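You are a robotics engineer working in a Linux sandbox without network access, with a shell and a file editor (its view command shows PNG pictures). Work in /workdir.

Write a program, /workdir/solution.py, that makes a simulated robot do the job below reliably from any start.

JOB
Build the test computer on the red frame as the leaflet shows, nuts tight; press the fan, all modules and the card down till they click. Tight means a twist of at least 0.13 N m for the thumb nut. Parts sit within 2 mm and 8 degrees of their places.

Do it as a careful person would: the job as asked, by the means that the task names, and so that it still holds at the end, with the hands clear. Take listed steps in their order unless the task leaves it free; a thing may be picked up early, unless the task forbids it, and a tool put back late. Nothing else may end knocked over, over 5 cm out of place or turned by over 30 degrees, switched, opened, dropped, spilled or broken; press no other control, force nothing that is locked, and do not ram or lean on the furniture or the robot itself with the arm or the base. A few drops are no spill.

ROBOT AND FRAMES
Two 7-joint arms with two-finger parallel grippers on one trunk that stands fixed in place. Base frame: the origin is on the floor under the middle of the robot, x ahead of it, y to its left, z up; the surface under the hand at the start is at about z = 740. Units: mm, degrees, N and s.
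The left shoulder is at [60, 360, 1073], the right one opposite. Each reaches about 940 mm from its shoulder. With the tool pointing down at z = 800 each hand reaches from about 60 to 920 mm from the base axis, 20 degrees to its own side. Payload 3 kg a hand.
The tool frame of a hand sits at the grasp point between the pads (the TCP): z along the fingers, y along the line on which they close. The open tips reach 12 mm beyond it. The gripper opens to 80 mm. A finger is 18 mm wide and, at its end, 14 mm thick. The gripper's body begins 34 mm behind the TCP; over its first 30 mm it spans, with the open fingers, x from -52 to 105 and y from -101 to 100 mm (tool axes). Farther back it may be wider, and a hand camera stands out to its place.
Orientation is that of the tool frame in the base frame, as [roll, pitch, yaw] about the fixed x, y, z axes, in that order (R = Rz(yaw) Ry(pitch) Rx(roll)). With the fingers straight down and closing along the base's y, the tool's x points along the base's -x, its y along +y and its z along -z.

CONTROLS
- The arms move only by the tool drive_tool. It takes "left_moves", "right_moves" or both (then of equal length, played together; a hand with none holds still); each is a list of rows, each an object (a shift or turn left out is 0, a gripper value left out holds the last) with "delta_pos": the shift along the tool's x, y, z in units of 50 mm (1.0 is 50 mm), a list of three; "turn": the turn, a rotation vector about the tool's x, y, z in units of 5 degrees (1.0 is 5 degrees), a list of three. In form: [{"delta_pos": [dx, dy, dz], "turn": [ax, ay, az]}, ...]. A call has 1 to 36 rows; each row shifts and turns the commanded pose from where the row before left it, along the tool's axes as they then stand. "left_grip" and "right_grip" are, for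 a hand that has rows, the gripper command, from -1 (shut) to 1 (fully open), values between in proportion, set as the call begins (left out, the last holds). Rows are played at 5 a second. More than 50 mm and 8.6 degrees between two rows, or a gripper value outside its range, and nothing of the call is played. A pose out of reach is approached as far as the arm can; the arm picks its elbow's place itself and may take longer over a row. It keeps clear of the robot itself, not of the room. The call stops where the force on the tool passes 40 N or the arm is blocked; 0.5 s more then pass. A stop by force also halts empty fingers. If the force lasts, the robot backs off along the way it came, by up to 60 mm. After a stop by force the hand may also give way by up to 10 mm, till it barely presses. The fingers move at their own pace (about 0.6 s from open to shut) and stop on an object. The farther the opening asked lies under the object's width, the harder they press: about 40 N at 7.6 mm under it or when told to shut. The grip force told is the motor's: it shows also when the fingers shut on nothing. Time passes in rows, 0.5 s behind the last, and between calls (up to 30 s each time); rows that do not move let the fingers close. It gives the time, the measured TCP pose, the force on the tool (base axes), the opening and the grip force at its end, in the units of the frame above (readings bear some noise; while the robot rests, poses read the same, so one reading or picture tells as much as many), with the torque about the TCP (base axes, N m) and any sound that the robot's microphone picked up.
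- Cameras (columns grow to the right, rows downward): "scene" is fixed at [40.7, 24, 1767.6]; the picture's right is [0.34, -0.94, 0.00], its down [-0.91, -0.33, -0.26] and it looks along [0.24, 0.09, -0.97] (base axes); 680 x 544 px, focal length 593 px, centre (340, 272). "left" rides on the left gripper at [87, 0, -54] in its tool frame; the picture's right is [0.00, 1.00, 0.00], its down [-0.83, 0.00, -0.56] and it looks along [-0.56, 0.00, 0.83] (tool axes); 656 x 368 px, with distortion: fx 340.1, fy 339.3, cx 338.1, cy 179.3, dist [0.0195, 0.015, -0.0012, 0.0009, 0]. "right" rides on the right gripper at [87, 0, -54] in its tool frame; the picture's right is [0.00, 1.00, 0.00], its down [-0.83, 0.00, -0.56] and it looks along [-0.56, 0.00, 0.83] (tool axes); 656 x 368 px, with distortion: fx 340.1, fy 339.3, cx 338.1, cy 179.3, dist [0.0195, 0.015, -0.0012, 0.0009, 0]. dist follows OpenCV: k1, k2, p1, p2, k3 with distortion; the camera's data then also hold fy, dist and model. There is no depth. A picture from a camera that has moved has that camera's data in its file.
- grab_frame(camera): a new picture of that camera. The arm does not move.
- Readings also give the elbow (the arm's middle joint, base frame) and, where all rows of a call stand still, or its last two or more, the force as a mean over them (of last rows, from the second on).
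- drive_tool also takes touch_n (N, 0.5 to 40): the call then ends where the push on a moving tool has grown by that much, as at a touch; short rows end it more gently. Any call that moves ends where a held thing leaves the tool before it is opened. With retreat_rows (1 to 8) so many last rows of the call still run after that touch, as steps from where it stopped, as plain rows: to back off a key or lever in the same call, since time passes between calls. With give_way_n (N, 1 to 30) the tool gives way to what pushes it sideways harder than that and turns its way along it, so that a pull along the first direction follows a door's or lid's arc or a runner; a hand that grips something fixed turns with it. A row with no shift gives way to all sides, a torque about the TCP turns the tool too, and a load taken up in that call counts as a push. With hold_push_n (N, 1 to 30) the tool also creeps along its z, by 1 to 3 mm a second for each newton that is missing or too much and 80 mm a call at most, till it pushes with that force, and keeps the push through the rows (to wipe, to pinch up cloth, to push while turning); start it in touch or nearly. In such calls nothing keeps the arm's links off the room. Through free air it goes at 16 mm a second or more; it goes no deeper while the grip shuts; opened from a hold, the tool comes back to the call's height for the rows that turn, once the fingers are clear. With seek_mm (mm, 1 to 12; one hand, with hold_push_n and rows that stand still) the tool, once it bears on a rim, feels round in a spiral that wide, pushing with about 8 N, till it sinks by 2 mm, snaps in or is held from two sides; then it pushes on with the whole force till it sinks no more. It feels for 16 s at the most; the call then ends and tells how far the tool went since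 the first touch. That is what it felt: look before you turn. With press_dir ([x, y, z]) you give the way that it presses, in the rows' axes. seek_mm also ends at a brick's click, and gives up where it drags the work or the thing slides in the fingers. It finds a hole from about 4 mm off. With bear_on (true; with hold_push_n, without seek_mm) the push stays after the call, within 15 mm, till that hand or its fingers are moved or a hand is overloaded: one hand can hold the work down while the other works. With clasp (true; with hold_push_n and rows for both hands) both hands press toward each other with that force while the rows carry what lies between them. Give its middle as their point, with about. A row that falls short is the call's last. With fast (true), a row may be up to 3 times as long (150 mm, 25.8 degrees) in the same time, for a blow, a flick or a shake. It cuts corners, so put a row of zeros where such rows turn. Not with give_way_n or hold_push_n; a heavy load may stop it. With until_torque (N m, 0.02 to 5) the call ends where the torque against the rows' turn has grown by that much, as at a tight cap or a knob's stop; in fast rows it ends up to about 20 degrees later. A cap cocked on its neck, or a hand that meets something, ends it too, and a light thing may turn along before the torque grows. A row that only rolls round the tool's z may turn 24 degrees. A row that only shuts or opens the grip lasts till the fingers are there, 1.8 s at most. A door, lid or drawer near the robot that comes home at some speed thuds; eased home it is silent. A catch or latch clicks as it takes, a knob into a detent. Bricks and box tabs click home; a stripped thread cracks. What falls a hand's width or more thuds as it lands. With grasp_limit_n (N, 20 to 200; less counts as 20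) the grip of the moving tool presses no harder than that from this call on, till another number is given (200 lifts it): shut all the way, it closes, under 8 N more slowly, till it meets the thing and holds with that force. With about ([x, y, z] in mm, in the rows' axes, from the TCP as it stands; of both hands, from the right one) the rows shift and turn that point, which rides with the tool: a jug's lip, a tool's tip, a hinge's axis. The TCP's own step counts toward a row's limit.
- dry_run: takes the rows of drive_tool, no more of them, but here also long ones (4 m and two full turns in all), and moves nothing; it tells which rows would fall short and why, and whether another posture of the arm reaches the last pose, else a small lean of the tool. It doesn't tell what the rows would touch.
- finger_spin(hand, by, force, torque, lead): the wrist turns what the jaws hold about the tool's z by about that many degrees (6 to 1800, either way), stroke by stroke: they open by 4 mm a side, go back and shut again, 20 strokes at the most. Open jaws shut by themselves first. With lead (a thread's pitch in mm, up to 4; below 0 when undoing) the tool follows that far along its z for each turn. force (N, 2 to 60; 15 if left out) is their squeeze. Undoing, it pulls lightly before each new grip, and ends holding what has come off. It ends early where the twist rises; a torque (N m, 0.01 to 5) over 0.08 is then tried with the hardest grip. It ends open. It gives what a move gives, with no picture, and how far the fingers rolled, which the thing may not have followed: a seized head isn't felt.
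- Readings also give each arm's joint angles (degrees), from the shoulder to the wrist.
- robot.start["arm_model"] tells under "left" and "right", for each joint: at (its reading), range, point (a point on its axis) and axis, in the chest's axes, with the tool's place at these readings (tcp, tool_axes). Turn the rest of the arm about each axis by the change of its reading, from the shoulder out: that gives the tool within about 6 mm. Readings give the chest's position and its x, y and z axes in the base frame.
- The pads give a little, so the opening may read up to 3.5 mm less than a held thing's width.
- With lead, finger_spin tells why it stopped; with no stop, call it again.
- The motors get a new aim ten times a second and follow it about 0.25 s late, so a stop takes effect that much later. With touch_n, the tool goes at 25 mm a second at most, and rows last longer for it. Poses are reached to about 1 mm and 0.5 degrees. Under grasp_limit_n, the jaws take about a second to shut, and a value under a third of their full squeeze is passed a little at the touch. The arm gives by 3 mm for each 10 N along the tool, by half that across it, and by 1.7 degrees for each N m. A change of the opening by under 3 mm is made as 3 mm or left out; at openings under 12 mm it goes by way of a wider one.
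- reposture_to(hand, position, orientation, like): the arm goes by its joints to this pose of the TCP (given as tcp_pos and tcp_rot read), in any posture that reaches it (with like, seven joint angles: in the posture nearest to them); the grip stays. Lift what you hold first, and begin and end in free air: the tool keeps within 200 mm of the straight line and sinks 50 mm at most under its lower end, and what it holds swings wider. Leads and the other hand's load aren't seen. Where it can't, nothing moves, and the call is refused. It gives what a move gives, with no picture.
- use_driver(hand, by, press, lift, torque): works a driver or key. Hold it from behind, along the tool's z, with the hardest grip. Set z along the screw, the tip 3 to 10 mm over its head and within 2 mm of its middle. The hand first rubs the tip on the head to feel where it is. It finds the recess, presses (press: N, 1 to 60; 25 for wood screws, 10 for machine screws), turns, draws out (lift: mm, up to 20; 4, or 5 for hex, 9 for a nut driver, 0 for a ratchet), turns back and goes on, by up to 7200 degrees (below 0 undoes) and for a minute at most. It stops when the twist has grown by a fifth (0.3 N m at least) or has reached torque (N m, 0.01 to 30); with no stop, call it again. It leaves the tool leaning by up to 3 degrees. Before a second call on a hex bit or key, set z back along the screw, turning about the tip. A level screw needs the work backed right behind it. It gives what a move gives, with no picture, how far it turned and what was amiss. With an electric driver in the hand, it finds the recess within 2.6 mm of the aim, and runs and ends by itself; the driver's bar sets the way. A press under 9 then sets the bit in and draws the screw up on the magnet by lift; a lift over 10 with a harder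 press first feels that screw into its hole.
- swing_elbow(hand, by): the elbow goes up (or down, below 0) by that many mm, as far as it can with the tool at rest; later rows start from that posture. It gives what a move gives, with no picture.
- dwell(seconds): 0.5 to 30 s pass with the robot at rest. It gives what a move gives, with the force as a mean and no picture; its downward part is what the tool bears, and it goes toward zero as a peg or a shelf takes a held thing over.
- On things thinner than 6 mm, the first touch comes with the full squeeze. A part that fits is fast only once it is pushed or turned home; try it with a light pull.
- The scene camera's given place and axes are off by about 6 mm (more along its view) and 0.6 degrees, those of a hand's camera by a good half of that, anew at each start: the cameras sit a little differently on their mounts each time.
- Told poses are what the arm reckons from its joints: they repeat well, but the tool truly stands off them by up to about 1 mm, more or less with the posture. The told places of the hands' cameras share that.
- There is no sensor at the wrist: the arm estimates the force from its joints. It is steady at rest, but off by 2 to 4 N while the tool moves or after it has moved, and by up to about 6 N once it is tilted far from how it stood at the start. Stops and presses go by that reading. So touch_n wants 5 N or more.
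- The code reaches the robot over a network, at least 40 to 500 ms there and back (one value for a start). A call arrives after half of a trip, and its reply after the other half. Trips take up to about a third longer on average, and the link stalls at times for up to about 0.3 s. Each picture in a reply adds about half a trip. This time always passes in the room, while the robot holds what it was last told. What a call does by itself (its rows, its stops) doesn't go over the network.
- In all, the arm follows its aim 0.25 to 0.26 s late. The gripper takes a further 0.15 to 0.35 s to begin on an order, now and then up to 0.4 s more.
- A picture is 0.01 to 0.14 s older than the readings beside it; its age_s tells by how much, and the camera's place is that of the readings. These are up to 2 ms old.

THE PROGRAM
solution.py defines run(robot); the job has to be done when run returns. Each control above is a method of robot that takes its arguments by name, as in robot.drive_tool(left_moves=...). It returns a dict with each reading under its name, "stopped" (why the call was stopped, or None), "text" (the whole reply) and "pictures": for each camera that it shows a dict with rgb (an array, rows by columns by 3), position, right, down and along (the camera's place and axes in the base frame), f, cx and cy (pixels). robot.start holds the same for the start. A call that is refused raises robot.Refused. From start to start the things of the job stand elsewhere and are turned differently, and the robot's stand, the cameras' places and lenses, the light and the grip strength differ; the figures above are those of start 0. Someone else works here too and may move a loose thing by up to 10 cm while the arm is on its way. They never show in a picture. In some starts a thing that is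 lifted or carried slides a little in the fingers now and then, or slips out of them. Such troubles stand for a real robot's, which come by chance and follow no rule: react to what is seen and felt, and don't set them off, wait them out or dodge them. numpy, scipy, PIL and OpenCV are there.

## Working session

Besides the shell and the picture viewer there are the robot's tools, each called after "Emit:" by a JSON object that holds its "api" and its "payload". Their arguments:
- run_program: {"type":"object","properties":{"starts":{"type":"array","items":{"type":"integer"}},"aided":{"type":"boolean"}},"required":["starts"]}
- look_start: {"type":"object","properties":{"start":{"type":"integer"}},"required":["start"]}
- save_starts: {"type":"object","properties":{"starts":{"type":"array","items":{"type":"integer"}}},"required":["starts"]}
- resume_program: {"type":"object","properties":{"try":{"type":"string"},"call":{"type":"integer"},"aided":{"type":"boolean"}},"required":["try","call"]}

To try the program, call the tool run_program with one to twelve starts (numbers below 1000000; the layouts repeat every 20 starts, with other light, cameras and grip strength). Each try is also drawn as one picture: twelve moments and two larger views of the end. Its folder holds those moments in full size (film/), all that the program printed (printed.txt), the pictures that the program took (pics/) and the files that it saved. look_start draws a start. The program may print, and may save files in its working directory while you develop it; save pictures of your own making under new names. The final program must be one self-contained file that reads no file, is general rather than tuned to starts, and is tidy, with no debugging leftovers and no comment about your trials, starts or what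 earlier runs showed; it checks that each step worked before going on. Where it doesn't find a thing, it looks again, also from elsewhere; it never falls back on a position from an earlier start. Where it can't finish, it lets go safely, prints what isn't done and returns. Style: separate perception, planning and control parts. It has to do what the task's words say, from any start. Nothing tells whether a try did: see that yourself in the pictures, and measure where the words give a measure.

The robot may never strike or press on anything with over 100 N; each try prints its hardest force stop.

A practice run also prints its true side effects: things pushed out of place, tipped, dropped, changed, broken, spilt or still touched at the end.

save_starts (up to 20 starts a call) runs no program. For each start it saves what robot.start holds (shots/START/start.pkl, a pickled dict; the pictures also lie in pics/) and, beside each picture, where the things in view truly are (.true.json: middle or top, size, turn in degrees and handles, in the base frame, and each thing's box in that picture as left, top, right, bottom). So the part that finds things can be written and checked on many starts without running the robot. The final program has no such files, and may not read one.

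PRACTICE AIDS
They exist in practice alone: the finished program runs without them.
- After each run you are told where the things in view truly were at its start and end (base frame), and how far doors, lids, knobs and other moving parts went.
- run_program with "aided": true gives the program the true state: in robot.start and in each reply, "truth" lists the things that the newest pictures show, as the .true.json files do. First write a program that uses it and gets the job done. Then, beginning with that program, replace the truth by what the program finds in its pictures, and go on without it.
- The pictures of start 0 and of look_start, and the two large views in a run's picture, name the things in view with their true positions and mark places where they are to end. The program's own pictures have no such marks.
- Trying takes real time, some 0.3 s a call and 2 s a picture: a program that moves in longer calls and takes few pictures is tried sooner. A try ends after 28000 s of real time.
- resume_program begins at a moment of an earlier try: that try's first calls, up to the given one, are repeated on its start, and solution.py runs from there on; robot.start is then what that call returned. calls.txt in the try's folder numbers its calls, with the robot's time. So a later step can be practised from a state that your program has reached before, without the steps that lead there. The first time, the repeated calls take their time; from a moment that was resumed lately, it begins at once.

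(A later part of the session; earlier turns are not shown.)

```bash
cd /workdir && wc -l src/* dev/* 2>/dev/null && ls runs | tail -20
```

```text
     9 src/00_head.py
    98 src/10_geometry.py
   162 src/20_shapes.py
    64 src/25_parts.py
   120 src/26_kinds.py
    31 src/27_hand.py
   255 src/30_vision.py
   241 src/35_finding.py
   113 src/38_tracking.py
    98 src/50_kinematics.py
   111 src/55_planning.py
   241 src/56_grasping.py
   159 src/60_arm.py
    77 src/65_survey.py
    99 src/70_handling.py
   141 src/75_fitting.py
   100 src/80_job.py
    45 dev/ba.py
    44 dev/base.py
    38 dev/base2.py
     8 dev/build.sh
    12 dev/dm.py
    30 dev/geo.py
   149 dev/hooks.py
    61 dev/kin.py
     7 dev/mk
    18 dev/mont.py
    24 dev/orth.py
     2 dev/py
     6 dev/sub.py
    27 dev/t_find.py
    31 dev/t_plan.py
   100 dev/tools.py
   108 dev/x_common.py
  2829 total
015_start14
015_start16
015_start4
015_start5
015_start6
015_start7
015_start8
015_start9
016_start6
017_start6
018_start6
019_start6
020_start6
021_start20
021_start26
021_start37
021_start39
022_start37
023_start37
024_start37
```

```bash
cd /workdir && cat src/75_fitting.py src/80_job.py
```

```text
# ----------------------------------------------------------------------------
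# Control, fourth part: putting a held part in its seat and making it fast
# ----------------------------------------------------------------------------

HUNT = [(0, 0), (1, 0), (-1, 0), (0, 0), (0, 0.9), (0, -0.9), (0, 0), (1.8, 0), (-1.8, 0),
        (0, 0), (1, 0.9), (-1, -0.9), (0, 0), (1, -0.9), (-1, 0.9)]
PITCH = 0.7  # of the studs' thread
TWIST = 0.22  # N m, well over what counts as tight
STROKE = 288


class Fitter:
    def __init__(self, handler, surveyor):
        self.handler, self.surveyor = handler, surveyor
        self.pilot, self.planner, self.scene = handler.pilot, handler.planner, handler.scene

    def preview(self, arm, grip, step):
        """Looks at the frame with the empty hand, from where that will hold the board, which hides the frame."""
        shots = []
        for height in (130, 60):
            self.pilot.go(arm, raised(self.scene.seat(step) @ grip.pose, height), WIDEST)
            shots.append(arm.look())
            if not refit_base(self.scene.frame, shots, self.scene):
                raise Astray("the frame is not where it was")

    def put(self, arm, step):
        """Puts the held part in, makes it fast, lets it go, and checks it by eye."""
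        cost, alike = self.planner.seating(arm, arm.grip, step, arm.pose)
        if cost == np.inf:
            raise Trouble(f"the {step.kind.name} cannot be put in as it is held")
        self.enter(arm, step, alike)
        if step.fastening == "screw":
            self.screw(arm, step)
        elif step.fastening == "click":
            self.press(arm, step, alike)
        elif self.left_to_go(arm, step) > 1.5:
            self.push(arm, step, 25)
        self.leave(arm, step, alike)

    def goal(self, arm, step, alike, height=0.0):
        return raised(self.scene.seat(step) @ alike @ arm.grip.pose, height)

    def left_to_go(self, arm, step):
        """How high the held part stands over its seat."""
        middle = step.kind.shape.bounds.mean(0)
        return float(apply(arm.pose @ arm.held.pose, middle)[2] - apply(self.scene.seat(step), middle)[2])

    def sight(self, arm, step, shots):
        """Looks at the held part and at what it is to go on."""
        shots = [*shots, self.handler.watch(arm)]
        base = self.scene.base(step)
        if step.kind is not BOARDS and not refit_base(self.scene.landmark if step.base else base, shots, self.scene):
            raise Astray("the computer is not where it was")
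        if step.base is SINKS:
            fit(base, shots, np.array([0.5, 0.5, 0.1, 0.1, 0.1, 1.0]), self.scene.bodies, (4, 2))
        return shots

    def push(self, arm, step, force, stride=2.0, beyond=None):
        """Goes straight down till the part is pressed with this force."""
        way = self.left_to_go(arm, step) + (0.3 * force + 1.5 if beyond is None else beyond)
        arm.drive(arm.rows_to(raised(arm.pose, -way), stride), touch_n=force)

    def enter(self, arm, step, alike):
        """Brings the part into the mouth of its seat, trying close beside it where it meets a rim."""
        self.pilot.go(arm, self.goal(arm, step, alike, step.mouth + 45))
        shots = self.sight(arm, step, [])
        for tried, (x, y) in enumerate(HUNT):
            if (x, y) == (0, 0):
                arm.move(self.goal(arm, step, alike, step.mouth + 5), stride=20, touch_n=20)
                shots = self.sight(arm, step, shots if tried == 0 else [])
            goal = self.goal(arm, step, alike, step.mouth + 3)
            along = unit(np.cross(goal[:3, 1], -UP))
            arm.settle(shift(*x * along + y * goal[:3, 1]) @ goal)
            self.push(arm, step, 14)
            if self.left_to_go(arm, step) < max(step.mouth - 2.4, 1.7):
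                return
            arm.move(raised(arm.pose, 4))
        arm.move(raised(arm.pose, 30))
        raise Trouble(f"the {step.kind.name} does not go in")

    def press(self, arm, step, alike):
        """Presses the part down over its middle, harder and harder, till it clicks."""
        central = step.kind.pinches[0]
        if arm.pinch.cost > 0:
            part, release = Part(step.kind, arm.pose @ arm.held.pose), arm.grip.release
            arm.set_gap(release)
            arm.move(shift(*apply(part.pose, central.pose[:3, 3]) - apply(part.pose, arm.pinch.pose[:3, 3])) @ arm.pose,
                     stride=10, touch_n=15)
            arm.set_gap(0)
            arm.held, arm.pinch = Part(step.kind, inverse(arm.pose) @ part.pose), central
        arm.clicked = False
        for force, stride in ((26, 2), (38, 2), (38, 4), (38, 7)):
            self.push(arm, step, force, stride, 0.3 * force + 4 * stride)
            if arm.clicked:
                return
        arm.move(raised(arm.pose, step.mouth + 20), stride=5)
        raise Trouble(f"the {step.kind.name} does not click")

    def screw(self, arm, step):
        """Runs the nut down its stud in long strokes of the wrist, then tightens it."""
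        nut, width = apply(arm.pose @ arm.held.pose, (0, 0, 0)), arm.pinch.width
        spare = self.left_to_go(arm, step)

        def upright(height):
            return arm.rows_to(frame_from(arm.pose[:3, 1], -UP, nut + height * UP))

        def roll(angle):
            count = int(abs(angle) / 24.01) + 1
            return [{"turn": [0, 0, angle / count / 5]}] * count

        arm.let_go(width + 5.5)
        height = 11.0
        for _ in range(int((min(spare, 4.6) - 0.8) / PITCH * 360 / STROKE)):
            back = arm.kinematics.high[6] - 30 - arm.angles[6]
            if not arm.drive([{}] + upright(height) + roll(-back), gap=width + 5.5):
                raise Trouble("the fingers caught on something at the nut")
            arm.settle(frame_from(arm.pose[:3, 1], -UP, nut + height * UP), 0.6)
            if not arm.drive([{}, {}] + roll(STROKE), gap=width - 3, until_torque=0.35):
                break
            height -= PITCH * STROKE / 360
        arm.drive([{}] + upright(height) + roll(arm.angles[6]), gap=width + 5.5)
        for _ in range(3):
            reply = arm.call("finger_spin", hand=arm.side, by=1080, lead=PITCH, torque=TWIST)
            if "torque asked" in str(reply["stopped"]) + reply["text"]:
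                return
        raise Trouble("the nut does not get tight")

    def leave(self, arm, step, alike):
        """Lets the part go, and looks whether it sits in its seat."""
        if arm.held:
            arm.let_go(arm.grip.release)
        arm.move(raised(arm.pose, 15), stride=5, touch_n=25)
        arm.move(raised(arm.pose, 35))
        part = Part(step.kind, self.scene.seat(step) @ alike)
        if not sits(part, arm.look(), self.scene):
            for view in ((130 + part.shape.radius, 34, 0), (130 + part.shape.radius, 10, 70 * arm.inward)):
                if any(sits(part, shot, self.scene) for shot in self.surveyor.views(arm, (part.middle, *view))):
                    break
            else:
                raise Lost(f"the {step.kind.name} does not sit in its seat", part.middle)
        self.scene.built.append(part)
# ----------------------------------------------------------------------------
# The job
# ----------------------------------------------------------------------------

class Builder:
    def __init__(self, robot):
        readings = dict(robot.start)
        self.arms = [Arm(robot, side, readings) for side in ("right", "left")]
        self.scene = Scene()
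        navigator = Navigator(self.scene, self.arms)
        self.pilot, self.planner = Pilot(navigator), Planner(navigator)
        self.surveyor, self.handler = Surveyor(self.pilot), Handler(self.pilot, self.planner)
        self.fitter = Fitter(self.handler, self.surveyor)

    def build(self):
        steps = list(STEPS)
        try:
            self.surveyor.survey()
            while steps:
                self.do(steps[0])
                steps.pop(0)
        except Trouble as trouble:
            print(f"Stopped: {trouble}. Not put in: {', '.join(step.kind.name for step in steps)}.")
        self.finish()

    def do(self, step):
        """Goes on with a step, whatever happens on the way, till its part is in or the tries are used up."""
        self.planner.failed, cause = [], None
        for attempt in range(14):
            try:
                self.recover(cause)
                cause = None
                if self.advance(step, attempt):
                    return
            except Trouble as trouble:
                cause = trouble
        raise cause or Trouble(f"the {step.kind.name} could not be brought to its seat")

    def advance(self, step, attempt):
        """Takes the next action toward a step, and tells whether that finished it."""
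        arm = next((arm for arm in self.arms if arm.held), None)
        if arm is None:
            part, plan = self.choose(step, attempt)
            arm = plan.arm
            if step.kind is BOARDS and plan.rest is None:
                self.fitter.preview(arm, plan.grip, step)
            if not self.handler.take(part, plan):
                return False
            if plan.rest is not None:
                self.handler.set_down(arm, plan.rest)
                return False
            if plan.meeting is not None:
                self.handler.hand_over(arm, plan.meeting, plan.second)
                arm = plan.second.arm
        self.fitter.put(arm, step)
        return True

    def choose(self, step, attempt):
        """The part to use for a step, and the plan for it."""
        part, plan = self.best_option(step)
        if plan is None or part.score < SURE:
            self.surveyor.search(step.kind, 30 * (attempt % 4))
            part, plan = self.best_option(step)
        if plan is None:
            raise Trouble(f"no {step.kind.name} is in sight and within reach")
        return part, plan

    def best_option(self, step):
        seat, best = self.scene.seat(step)[:3, 3], (np.inf, None, None)
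        parts = [part for part in self.scene.loose if part.kind is step.kind]
        for part in sorted(parts, key=lambda part: np.linalg.norm(part.middle - seat) + 500 * (part.tilt > 20)):
            plan = self.planner.plan(part, step)
            best = min(best, (plan.cost + 20 * (part.score < SURE), part, plan), key=lambda entry: entry[0])
            if best[0] < 4:
                break
        return best[1:]

    def recover(self, trouble):
        """Looks again at what a trouble has put in doubt."""
        if isinstance(trouble, Astray):
            self.surveyor.find_computer()
        elif isinstance(trouble, Lost):
            for point in trouble.points:
                self.surveyor.look_round(point)
                if len(self.scene.loose) + len(self.scene.built) == len(STEPS):
                    break

    def finish(self):
        """Puts back what is still held, and takes the hands away."""
        for arm in self.arms:
            try:
                if arm.held:
                    self.handler.set_down(arm, arm.home)
                self.pilot.park(arm)
            except Trouble as trouble:
                print(f"The {arm.side} hand is not clear: {trouble}.")


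def run(robot):
    Builder(robot).build()
```

```bash
cd /workdir && cat src/00_head.py src/10_geometry.py src/20_shapes.py src/25_parts.py src/26_kinds.py src/27_hand.py
```

```text
"""Builds the test computer on the red frame, as the leaflet shows."""

import copy
import functools
import itertools

import cv2
import numpy as np
from scipy.spatial.transform import Rotation
# ----------------------------------------------------------------------------
# Geometry: poses are 4 x 4 matrices, lengths are mm, angles degrees
# ----------------------------------------------------------------------------

UP = np.array([0.0, 0.0, 1.0])


def unit(v):
    v = np.asarray(v, float)
    return v / np.maximum(np.linalg.norm(v, axis=-1, keepdims=True), 1e-9)


def shift(x=0.0, y=0.0, z=0.0):
    pose = np.eye(4)
    pose[:3, 3] = x, y, z
    return pose


def turn(axis, angle=1.0):
    """A turn about 'x', 'y' or 'z', or by a rotation vector."""
    if isinstance(axis, str):
        axis = np.eye(3)["xyz".index(axis)]
    pose = np.eye(4)
    pose[:3, :3] = Rotation.from_rotvec(np.asarray(axis, float) * angle, degrees=True).as_matrix()
    return pose


def placed(pose, point):
    """The same orientation at another place."""
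    pose = pose.copy()
    pose[:3, 3] = point
    return pose


def raised(pose, height):
    return shift(z=height) @ pose


def backed(tool, distance):
    """A tool pose drawn back along its fingers."""
    return tool @ shift(z=-distance)


def inverse(pose):
    return placed(placed(pose, 0).T, -pose[:3, :3].T @ pose[:3, 3])


def apply(pose, points):
    return np.asarray(points, float) @ pose[:3, :3].T + pose[:3, 3]


def rotation_vector(pose):
    return Rotation.from_matrix(pose[:3, :3]).as_rotvec(degrees=True)


def nudged(pose, step):
    """Shifted by step[:3] and turned about its own origin by step[3:], both in outer axes."""
    return placed(turn(step[3:]) @ pose, pose[:3, 3] + step[:3])


def difference(a, b):
    """The step that nudges pose b to pose a."""
    return np.r_[a[:3, 3] - b[:3, 3], rotation_vector(a @ inverse(b))]


def poses_between(a, b, count):
    """Poses along the straight way from a to b, both included."""
    step = difference(b, a)
    return [nudged(a, step * i / count) for i in range(count + 1)]


def angle_between(a, b):
    return float(np.degrees(np.arccos(np.clip(unit(a) @ unit(b), -1, 1))))


def bearing(v):
    return float(np.degrees(np.arctan2(v[1], v[0])))


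def wrapped(angle, period=360.0):
    return (angle + period / 2) % period - period / 2


def frame_from(y_axis, z_axis, point):
    """A pose with this z axis, and its y axis as near to y_axis as can be."""
    z = unit(z_axis)
    x = unit(np.cross(y_axis, z))
    pose = shift(*point)
    pose[:3, :3] = np.c_[x, np.cross(z, x), z]
    return pose


def aligning(a, b):
    """The smallest turn that brings direction a to direction b."""
    return turn(unit(np.cross(a, b)), angle_between(a, b))


DOWN = turn("y", 180)
# ----------------------------------------------------------------------------
# Shapes: every thing is a few boxes and cylinders, each of one material
# ----------------------------------------------------------------------------

# Colour of a material: range of log(R/G), of log(B/G) and of the brightest channel,
# in a picture that is balanced so that the mat is grey at 0.45.
MATERIALS = {
    "black": ((-0.25, 0.45), (-0.25, 0.3), (0.0, 0.36)),
    "grey": ((-0.12, 0.12), (-0.15, 0.15), (0.12, 0.62)),
    "metal": ((-0.12, 0.22), (-0.3, 0.15), (0.14, 2.0)),
    "white": ((-0.08, 0.16), (-0.24, 0.1), (0.17, 2.0)),
    "hole": ((-1.0, 1.2), (-1.5, 1.0), (0.0, 0.9)),
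    "red": ((0.5, 2.5), (-0.5, 0.3), (0.12, 2.0)),
    "blue": ((-1.2, -0.12), (0.2, 1.2), (0.08, 2.0)),
    "green": ((-2.0, -0.25), (-0.9, -0.05), (0.08, 2.0)),
    "gold": ((0.0, 0.55), (-3.0, -0.6), (0.12, 2.0)),
    "ring": ((0.0, 0.4), (-1.2, -0.2), (0.3, 2.0)),
}
MATERIAL_NAMES = list(MATERIALS)


def box(x, y, z, material, traced=True):
    """A box from three (low, high) ranges; a single number r stands for (-r, r).

    A solid that is not traced hides things and is in the way, but gives no edges.
    """
    ranges = [(-r, r) if np.isscalar(r) else r for r in (x, y, z)]
    return [(np.array(ranges, float).T, -1, MATERIAL_NAMES.index(material), traced)]


def around(middle, half):
    return middle - half, middle + half


def cylinder(x, y, radius, z, material, traced=True):
    (corners, _, colour, _), = box(around(x, radius), around(y, radius), z, material)
    return [(corners, 2, colour, traced)]


def socket(x, y, half_x, half_y, z, material, wall=2.0):
    """An open box with thin walls."""
    inner_x, inner_y = half_x - wall, half_y - wall
    return (box(around(x, half_x), around(y, half_y), z, material)
            + box(around(x, inner_x), around(y, inner_y), (z[1] - 0.5, z[1] + 0.02), "hole", False))


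class Shape:
    def __init__(self, *solids):
        solids = [solid for group in solids for solid in group]
        self.low, self.high = np.array([solid[0] for solid in solids]).transpose(1, 0, 2)
        self.axis, self.material, self.traced = (np.array([solid[i] for solid in solids]) for i in (1, 2, 3))
        self.bounds = np.array([self.low.min(0), self.high.max(0)])
        self.radius = float(np.linalg.norm(self.bounds[1] - self.bounds[0]) / 2)
        self._edges = self._fixed_edges()

    def _fixed_edges(self, spacing=1.5):
        """Points on box edges and cylinder rims: solid, place within it (0 to 1), tangent, crowd.

        The crowd is the number of neighbours that share a point's error in the model.
        """
        rows = [np.zeros((0, 8))]
        for i in np.flatnonzero(self.traced):
            size = self.high[i] - self.low[i]
            if self.axis[i] < 0:
                for a in np.flatnonzero(size > 2.5):
                    count = int(min(size[a] / spacing, 8 + size[a] / 4))
                    for corner in itertools.product((0, 1), repeat=2):
                        place = np.insert(np.tile(corner, (count, 1)).astype(float), a,
                                          np.linspace(1 / size[a], 1 - 1 / size[a], count), axis=1)
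                        rows.append(np.c_[np.full(count, i), place, np.tile(np.eye(3)[a], (count, 1)),
                                          np.full(count, count * min(1, 40 / size[a]))])
            else:
                a = self.axis[i]
                count = int(max(14, np.pi * size[a - 1] / spacing))
                phase = np.arange(count) * 2 * np.pi / count
                ring = np.c_[np.cos(phase), np.sin(phase)]
                for end in (0, 1):
                    rows.append(np.c_[np.full(count, i), np.insert(ring / 2 + 0.5, a, end, axis=1),
                                      np.insert(ring[:, ::-1] * (-1, 1), a, 0, axis=1), np.full(count, count / 6)])
        return np.concatenate(rows)

    def edges(self, eye):
        """All edge points, with the outlines of cylinders as they are seen from the eye."""
        rows = [self._edges]
        for i in np.flatnonzero(self.traced & (self.axis >= 0)):
            a, size = self.axis[i], self.high[i] - self.low[i]
            to_eye = np.delete(eye - (self.low[i] + self.high[i]) / 2, a)
            near = size[a - 1] / 2 / max(np.linalg.norm(to_eye), 1e-6)
            if size[a] > 2.5 and near < 0.8:
                count = int(size[a] / 1.2)
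                along = np.linspace(0.8 / size[a], 1 - 0.8 / size[a], count)
                for side in (-1, 1):
                    phase = np.arctan2(to_eye[1], to_eye[0]) + side * np.arccos(near)
                    ring = np.tile([np.cos(phase), np.sin(phase)], (count, 1))
                    rows.append(np.c_[np.full(count, i), np.insert(ring / 2 + 0.5, a, along, axis=1),
                                      np.tile(np.eye(3)[a], (count, 1)), np.full(count, count)])
        rows = np.concatenate(rows)
        solid = rows[:, 0].astype(int)
        return self.low[solid] + rows[:, 1:4] * (self.high - self.low)[solid], rows[:, 4:7], rows[:, [0, 1, 2, 3, 7]]

    def cast(self, eye, rays):
        """For rays eye + t * ray: the first t that hits, the solid and the face's axis."""
        rays = np.where(np.abs(rays) < 1e-9, 1e-9, rays)
        first, second = (self.low - eye) / rays[:, None], (self.high - eye) / rays[:, None]
        near, far = np.minimum(first, second), np.maximum(first, second)
        face, enter, leave = near.argmax(2), near.max(2), far.min(2)
        for i in np.flatnonzero(self.axis >= 0):
            a = self.axis[i]
            start = np.delete(eye - (self.low[i] + self.high[i]) / 2, a)
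            flat = np.delete(rays, a, axis=1)
            square, half = (flat ** 2).sum(1), flat @ start
            gap = half ** 2 - square * (start @ start - ((self.high[i] - self.low[i])[a - 1] / 2) ** 2)
            root = np.sqrt(np.maximum(gap, 0))
            side = (-half - root) / square
            face[:, i] = np.where(side > near[:, i, a], 3, a)
            enter[:, i] = np.maximum(side, near[:, i, a])
            leave[:, i] = np.where(gap > 0, np.minimum((root - half) / square, far[:, i, a]), -1)
        enter = np.where((enter < leave) & (enter > 0), enter, np.inf)
        solid, rows = enter.argmin(1), np.arange(len(rays))
        return enter[rows, solid], solid, face[rows, solid]

    def distance(self, points):
        """How far points lie outside the shape (below 0: inside)."""
        offset = np.abs(points[:, None] - (self.low + self.high) / 2)
        half = (self.high - self.low) / 2
        over = offset - half
        for i in np.flatnonzero(self.axis >= 0):
            across = [k for k in range(3) if k != self.axis[i]]
            over[:, i, across[0]] = np.linalg.norm(offset[:, i, across], axis=1) - half[i, across[0]]
            over[:, i, across[1]] = -1e3
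        return (np.linalg.norm(np.maximum(over, 0), axis=2) + np.minimum(over.max(2), 0)).min(1)

    def surface(self, spacing):
        """Points all over the solids."""
        clouds = []
        for low, high, a in zip(self.low, self.high, self.axis):
            counts = np.maximum(np.ceil((high - low) / spacing).astype(int) + 1, 2 if a < 0 else 3)
            grid = np.stack(np.meshgrid(*[np.linspace(-1, 1, n) for n in counts]), -1).reshape(-1, 3)
            grid = grid[np.abs(grid).max(1) > 0.999]
            if a >= 0:
                across = [k for k in range(3) if k != a]
                flat = grid[:, across]
                grid[:, across] = unit(flat) * np.abs(flat).max(1, keepdims=True)
            clouds.append((low + high) / 2 + grid * (high - low) / 2)
        return np.concatenate(clouds)


class Body:
    """A shape at a pose in the base frame."""

    def __init__(self, shape, pose):
        self.shape, self.pose = shape, pose

    @property
    def middle(self):
        return apply(self.pose, self.shape.bounds.mean(0))

    def cast(self, eye, rays):
        return self.shape.cast(apply(inverse(self.pose), eye), rays @ self.pose[:3, :3])

    def distance(self, points):
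        return self.shape.distance(apply(inverse(self.pose), points))
# The parts, each in the axes that it has in the finished computer: x toward the drive's
# slot, y toward the memory modules, z up.
CORNERS = [(-1, 1), (1, 1), (-1, -1), (1, -1)]
HOLES = [(78.0 * i, 78.0 * j) for i, j in CORNERS]


def at_corners(half, solid):
    return [piece for i, j in CORNERS for piece in solid(half * i, half * j)]


# The frame's origin lies on its top, in the middle of the four studs.
FRAME = Shape(
    box((-96.65, 152.65), 94.65, (-4.5, 0), "red"),
    at_corners(78, lambda x, y: cylinder(x, y, 2, (0, 10.5), "hole", False) + cylinder(x, y, 1.8, (10.5, 20), "metal")),
    socket(130, 0, 7.4, 53.5, (0, 16), "black"))
SPACER = Shape(cylinder(0, 0, 6, 6, "white"), cylinder(0, 0, 2.1, 6.02, "hole"))
NUT = Shape(cylinder(0, 0, 10, (-5, 5), "gold"), cylinder(0, 0, 5, (-10, -5), "gold"),
            cylinder(0, 0, 2.0, (-10.02, 5.02), "hole"))
BOARD = Shape(
    box(85, 85, (-1.6, 0), "blue"),
    at_corners(78, lambda x, y: cylinder(x, y, 4.7, (-0.1, 0.02), "ring") + cylinder(x, y, 2.3, (-0.1, 0.04), "hole")),
    box(68, around(64, 3.8), (0, 7.3), "gold"), box(68, around(44, 3.8), (0, 7.3), "gold"),
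    box((-85, -63), (6, 32), (0, 26), "metal"), box((-85, -63), (-20, 4), (0, 22), "metal"),
    box((-85, -63), (-41, -23), (0, 28), "metal"),
    box(around(-10, 17), around(-6, 17), (0, 2.4), "white"),
    box((-31, -29), around(-6, 21.2), (0, 5.7), "black"), box((9, 11), around(-6, 21.2), (0, 5.7), "black"),
    [piece for x in ((-29, -22), (2, 9)) for y in ((-27.2, -25.2), (13.2, 15.2))
     for piece in box(x, y, (0, 5.7), "black", False)],
    cylinder(-42, -6, 1.6, (0, 16.5), "gold"), cylinder(22, -6, 1.6, (0, 16.5), "gold"),
    [piece for y in range(-18, 23, 10)
     for piece in cylinder(42, y, 3, (0, 7.2), "black", False) + cylinder(42, y, 2.9, (7.2, 7.4), "metal")],
    box((54, 74), (-8, 12), (0, 0.8), "black"), box((-50, -42), (22, 30), (0, 0.8), "black"),
    box((-55, -45), (-57, -47), (0, 0.8), "black"), box((4, 12), (-52, -44), (0, 0.8), "black"),
    socket(-24, -44, 12.3, 3.8, (0, 7.4), "black"), socket(52, -42, 26, 6.1, (0, 10), "metal"),
    socket(-15, -72, 28, 3.4, (0, 7), "black"))
PROCESSOR = Shape(box(18.9, 18.9, (0, 1.6), "green"), box(15.7, 15.7, (1.6, 4.7), "metal"))
SINK = Shape(
    box(25, 25, (0, 24), "metal"), box(39, 7, (0, 2.7), "metal"),
    cylinder(-32, 0, 2.3, (-0.02, 2.72), "hole"), cylinder(32, 0, 2.3, (-0.02, 2.72), "hole"),
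    at_corners(20, lambda x, y: cylinder(x, y, 1.6, (24, 31), "metal", False)))
FAN = Shape(box(25, 25, (0, 15), "black"), cylinder(0, 0, 7.5, (14, 15.02), "white"),
            at_corners(20, lambda x, y: cylinder(x, y, 1.9, (-0.02, 15.02), "hole")))
CELL = Shape([(np.array([[-10, -1.6, 0], [10, 1.6, 20]], float), 1, MATERIAL_NAMES.index("metal"), True)])
MEMORY = Shape(box(63, 2.8, (8, 31.5), "green"), box(66.5, 0.7, (0, 31), "green"))
DRIVE = Shape(box(3.5, 50, (0, 70), "black"))
POWER = Shape(box(26, 0.8, (17.5, 40), "gold"), box(26, 5, (8, 17.5), "white"), box(23, 3.5, (0, 8), "white"),
              [piece for x in (-16, 0, 16) for piece in box(around(x, 5), 5.4, (22, 34.5), "black")])
CARD = Shape(box(42, 0.8, (8, 52), "red"), box((-30, 20), 0.8, (0, 8), "gold"),
             box((-42, -22), 7, (34, 49), "metal"), box((-8.5, 7), 2, (21, 36), "black"))

# The work mat with what is fixed on it, in the axes of the frame as that stands on it at first.
MAT = Shape(box((-322, 378), (-190, 120), (-18, -10), "grey"), box(1500, 1500, (-80, -18), "hole", False))
HOLDERS = Shape(
    socket(208, 35, 6.3, 70, (-10, 5), "grey"), socket(254, 35, 6.3, 70, (-10, 5), "grey"),
    socket(310, 40, 6.8, 53.3, (-10, 5), "grey"), socket(353, -10, 4.7, 13.2, (-10, 0.7), "grey"),
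    socket(253, -87, 45.3, 4.1, (-10, 6), "grey"), socket(266, -153, 29.2, 8.2, (-10, 5.4), "grey"),
    [piece for x in (-180, -280) for piece in box(around(x, 3), (-38, 82), (-10, -3), "grey", False)],
    box(around(-282, 12), around(-135, 12), (-10, -3), "grey", False), cylinder(367, 110, 6, (-10, -7), "metal", False))
FRAME_TOP = 758.0  # the frame on the mat on the table

# The room behind the mat in which the leaflet leans, and that round an arm's column and shoulder.
LEAFLET = Shape(box((-310, 400), (0, 400), (-20, 340), "hole", False))
LEAFLET_POSE = shift(0, 152, -18) @ turn("x", -36.4)
COLUMN = Shape(*[cylinder(0, 0, radius, z, "white") for radius, z in ((104, (-350, -225)), (88, (-225, -75)), (130, 75))])
X, Y, Z = np.eye(3)


class Pinch:
    """A way to hold a part: a point between the pads, depth mm ahead of the TCP, and the line across them.

    lean is the most that the fingers may lean from the part's z while it is put in (below 0: not for that).
    leeway is how far along each of the part's axes the pads may lie off the point where they must.
    """

    def __init__(self, point, across, width, depth, lean=30.0, cost=0.0, leeway=(0, 0, 0)):
        self.pose = frame_from(across, Y if across[2] else -Z, point)
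        self.width, self.depth, self.lean, self.cost, self.leeway = width, depth, lean, cost, leeway


def all_round(width, depth, leeway):
    return [Pinch((0, 0, 0), turn("z", yaw)[:3, 1], width, depth, 25, 0.6 * (yaw % 30 > 0), (0, 0, leeway))
            for yaw in range(0, 180, 15)]


def tipped(axis, period, *angles):
    return [(turn(axis, angle), period) for angle in angles]


def yaws(step):
    return [turn("z", yaw) for yaw in range(0, 360, step)]


class Kind:
    """A sort of part: how it shows in a picture, how it can stand or lie, and how it can be held.

    cue and spot: what marks it out from above, and the radius of that mark.
    stances: the turns in which it can rest, each with the yaw after which it looks the same again.
    alike: the turns after which it fits its place as before.  stands: its poses in the mat's holders.
    thin: it stands upright only in a slot.
    """

    def __init__(self, name, shape, cue, spot, stances, pinches, alike=(np.eye(4),), stands=(), thin=False):
        self.name, self.shape, self.cue, self.spot = name, shape, cue, spot
        self.stances, self.pinches, self.alike, self.stands, self.thin = stances, pinches, alike, stands, thin
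        self.round = stances[0][1] == 0
        self.cloud = shape.surface(max(shape.radius / 12, 2.0))

    def orientations(self):
        step = float(np.clip(np.degrees(6 / self.shape.radius), 9, 30))
        return [turn("z", yaw) @ stance for stance, period in self.stances
                for yaw in np.linspace(0, period, max(int(period / step), 1), endpoint=False)]


SPACERS = Kind("spacer", SPACER, "bright", 6, tipped("y", 0, 0) + tipped("y", 180, 90),
               all_round(12, 8.5, 5) + [Pinch((0, 0, 0), Z, 12, 8.5, -1, 1, (5, 5, 0))], yaws(30))
NUTS = Kind("thumb nut", NUT, "gold", 10, tipped("y", 0, 0, 180) + tipped("y", 360, 45, 90), all_round(20, 10, 2),
            yaws(30))
BOARDS = Kind("board", BOARD, "blue", 80, tipped("y", 360, 0), [Pinch((-10, 9, 3.5), X, 42.5, 10, 16)])
PROCESSORS = Kind("processor", PROCESSOR, "green", 22, tipped("y", 90, 0), [Pinch((0, 0, 0.9), Y, 38, 10)],
                  stands=[shift(-282, -135, -3) @ turn("z", 5)])
CELLS = Kind("clock cell", CELL, "bright", 8, tipped("x", 180, 0) + tipped("x", 0, 90),
             [Pinch((0, 0, 16.5), Y, 3.2, 8, 46)],
             [shift(z=10) @ turn("y", angle) @ shift(z=-10) for angle in range(-45, 46, 15)],
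             [shift(353, -10, -10) @ turn("z", 90)], thin=True)
SINKS = Kind("heat sink", SINK, "ribbed", 25, tipped("y", 180, 0), [Pinch((0, 0, 21), Y, 50, 8)], yaws(180))
FANS = Kind("fan", FAN, "dark", 25, tipped("y", 90, 0), [Pinch((0, 0, 7.5), across, 50, 7.5, 16) for across in (X, Y)],
            yaws(90))
MEMORIES = Kind("memory module", MEMORY, "green", 25, tipped("x", 180, 0, 90),
                [Pinch((0, 0, 28), Y, 5.6, 10, 8), Pinch((40, 0, 28), Y, 5.6, 10, 8, 3),
                 *[Pinch((-10, y, 15.7), Z, 31.5, 10, -1) for y in (-0.7, 0.7)]],
                stands=[shift(x, 35, -10) @ turn("z", 90) for x in (208, 254)], thin=True)
DRIVES = Kind("drive", DRIVE, "dark", 40, tipped("y", 180, 0, 90),
              [Pinch((0, 0, 60), X, 7, 4), Pinch((0, 35, 60), X, 7, 4, 8, 3), Pinch((0, -15, 35), Z, 70, 10, -1)],
              stands=[shift(310, 40, -10)], thin=True)
POWERS = Kind("power module", POWER, "gold", 20, tipped("x", 180, 0) + tipped("x", 360, 90),
              [Pinch((0, 0, 28), Y, 10.8, 8, 16), Pinch((0, 0, 13), X, 52, 8, -1)],
              stands=[shift(266, -153, -10)], thin=True)
CARDS = Kind("card", CARD, "red", 32, tipped("x", 360, 0, 90, -90),
             [Pinch((-5, 0, 45), Y, 1.6, 6, 8), Pinch((14, 0, 45), Y, 1.6, 6, 8, 1), Pinch((28, 0, 45), Y, 1.6, 6, 8, 2),
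              *[Pinch((-32, y, 41.5), X, 20, 9.5, -1) for y in (-4.5, 4.5)]],
             stands=[shift(253, -87, -10) @ turn("z", yaw) for yaw in (0, 180)], thin=True)

# What is in the kit, large parts first.
KIT = {BOARDS: 1, DRIVES: 1, MEMORIES: 2, CARDS: 1, POWERS: 1, SINKS: 1, FANS: 1, PROCESSORS: 1, CELLS: 1,
       NUTS: 4, SPACERS: 4}


class Part(Body):
    def __init__(self, kind, pose):
        super().__init__(kind.shape, pose)
        self.kind = kind
        self.score, self.shots = 1.0, []  # how sure it is that the part is there, and the near shots of it

    @property
    def cloud(self):
        return apply(self.pose, self.kind.cloud)

    @property
    def tilt(self):
        return angle_between(self.pose[:3, 2], UP)


class Step:
    """One part of the leaflet: its seat on the frame (base None) or on another part, and how it is made fast.

    mouth is the height over the seat at which the part meets its studs, pins or slot.
    """

    def __init__(self, kind, base, seat, mouth, fastening=None):
        self.kind, self.base, self.seat, self.mouth, self.fastening = kind, base, seat, mouth, fastening


STEPS = [
    *[Step(SPACERS, None, shift(x, y, 6), 20) for x, y in HOLES],
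    Step(BOARDS, None, shift(z=13.6), 8),
    *[Step(NUTS, BOARDS, shift(x, y, 10), 7.8, "screw") for x, y in HOLES],
    Step(PROCESSORS, BOARDS, shift(-10, -6, 2.4), 3.3),
    Step(CELLS, BOARDS, shift(-24, -44), 7.4),
    Step(SINKS, BOARDS, shift(-10, -6, 7.4), 9.1),
    Step(FANS, SINKS, shift(z=24), 7, "click"),
    *[Step(MEMORIES, BOARDS, shift(0, y), 7.3, "click") for y in (44, 64)],
    Step(DRIVES, None, shift(130), 16),
    Step(CARDS, BOARDS, shift(-10, -72), 7, "click"),
    Step(POWERS, BOARDS, shift(52, -42), 10, "click")]
# The hand, in the tool's axes.
WIDEST = 80.0


def on_finger(side, gap, pieces):
    return [solid for x, across, *rest in pieces
            for solid in box(x, sorted(side * (gap / 2 + y) for y in across), *rest)]


@functools.lru_cache(64)
def fingers(gap):
    slices = [(9, 14, (3, 12)), (9.5, 14.5, (-4, 3)), (10, 18, (-10, -4)), (10.5, 22, (-18, -10)), (10.5, 26, (-34, -18))]
    return Shape(*[on_finger(side, gap, [(x, (0, y), z, "black", False) for x, y, z in slices]) for side in (-1, 1)])


@functools.lru_cache(64)
def finger_cloud(gap):
    return fingers(gap).surface(3.5)


# The gripper's body, the camera on its bracket, and the wrist.
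PALM = Shape(*[box(x, y, z, "white", False) for x, y, z in [
    (17, 101, (-44, -34)), (30, 101, (-100, -44)), ((-52, -30), 20, (-78, -38)), ((30, 80), 14, (-100, -60)),
    ((86, 104), 16, (-85, -44)), ((74, 114), 16, (-85, -58)), (50, 50, (-260, -100)), ((-72, 0), (-78, 0), (-165, -115))]])
PALM_CLOUD = PALM.surface(7.0)

# The sides of the open fingertips that the hand's camera sees.
FINGER_FACES = [Shape(on_finger(side, WIDEST, [
    ((8.98, 9), (1.5, 9.2), (-4, 9.3), "black", True), ((8.98, 9), (9.2, 14.3), (-4, 9.3), "white", True),
    ((8.98, 9), (-2, 1.5), (-7, 9.3), "black", False), ((8.98, 9), (1.5, 9.2), (-7, -4), "black", False),
    ((8.98, 9), (9.2, 14.3), (-7, -4), "white", False)])) for side in (-1, 1)]
```

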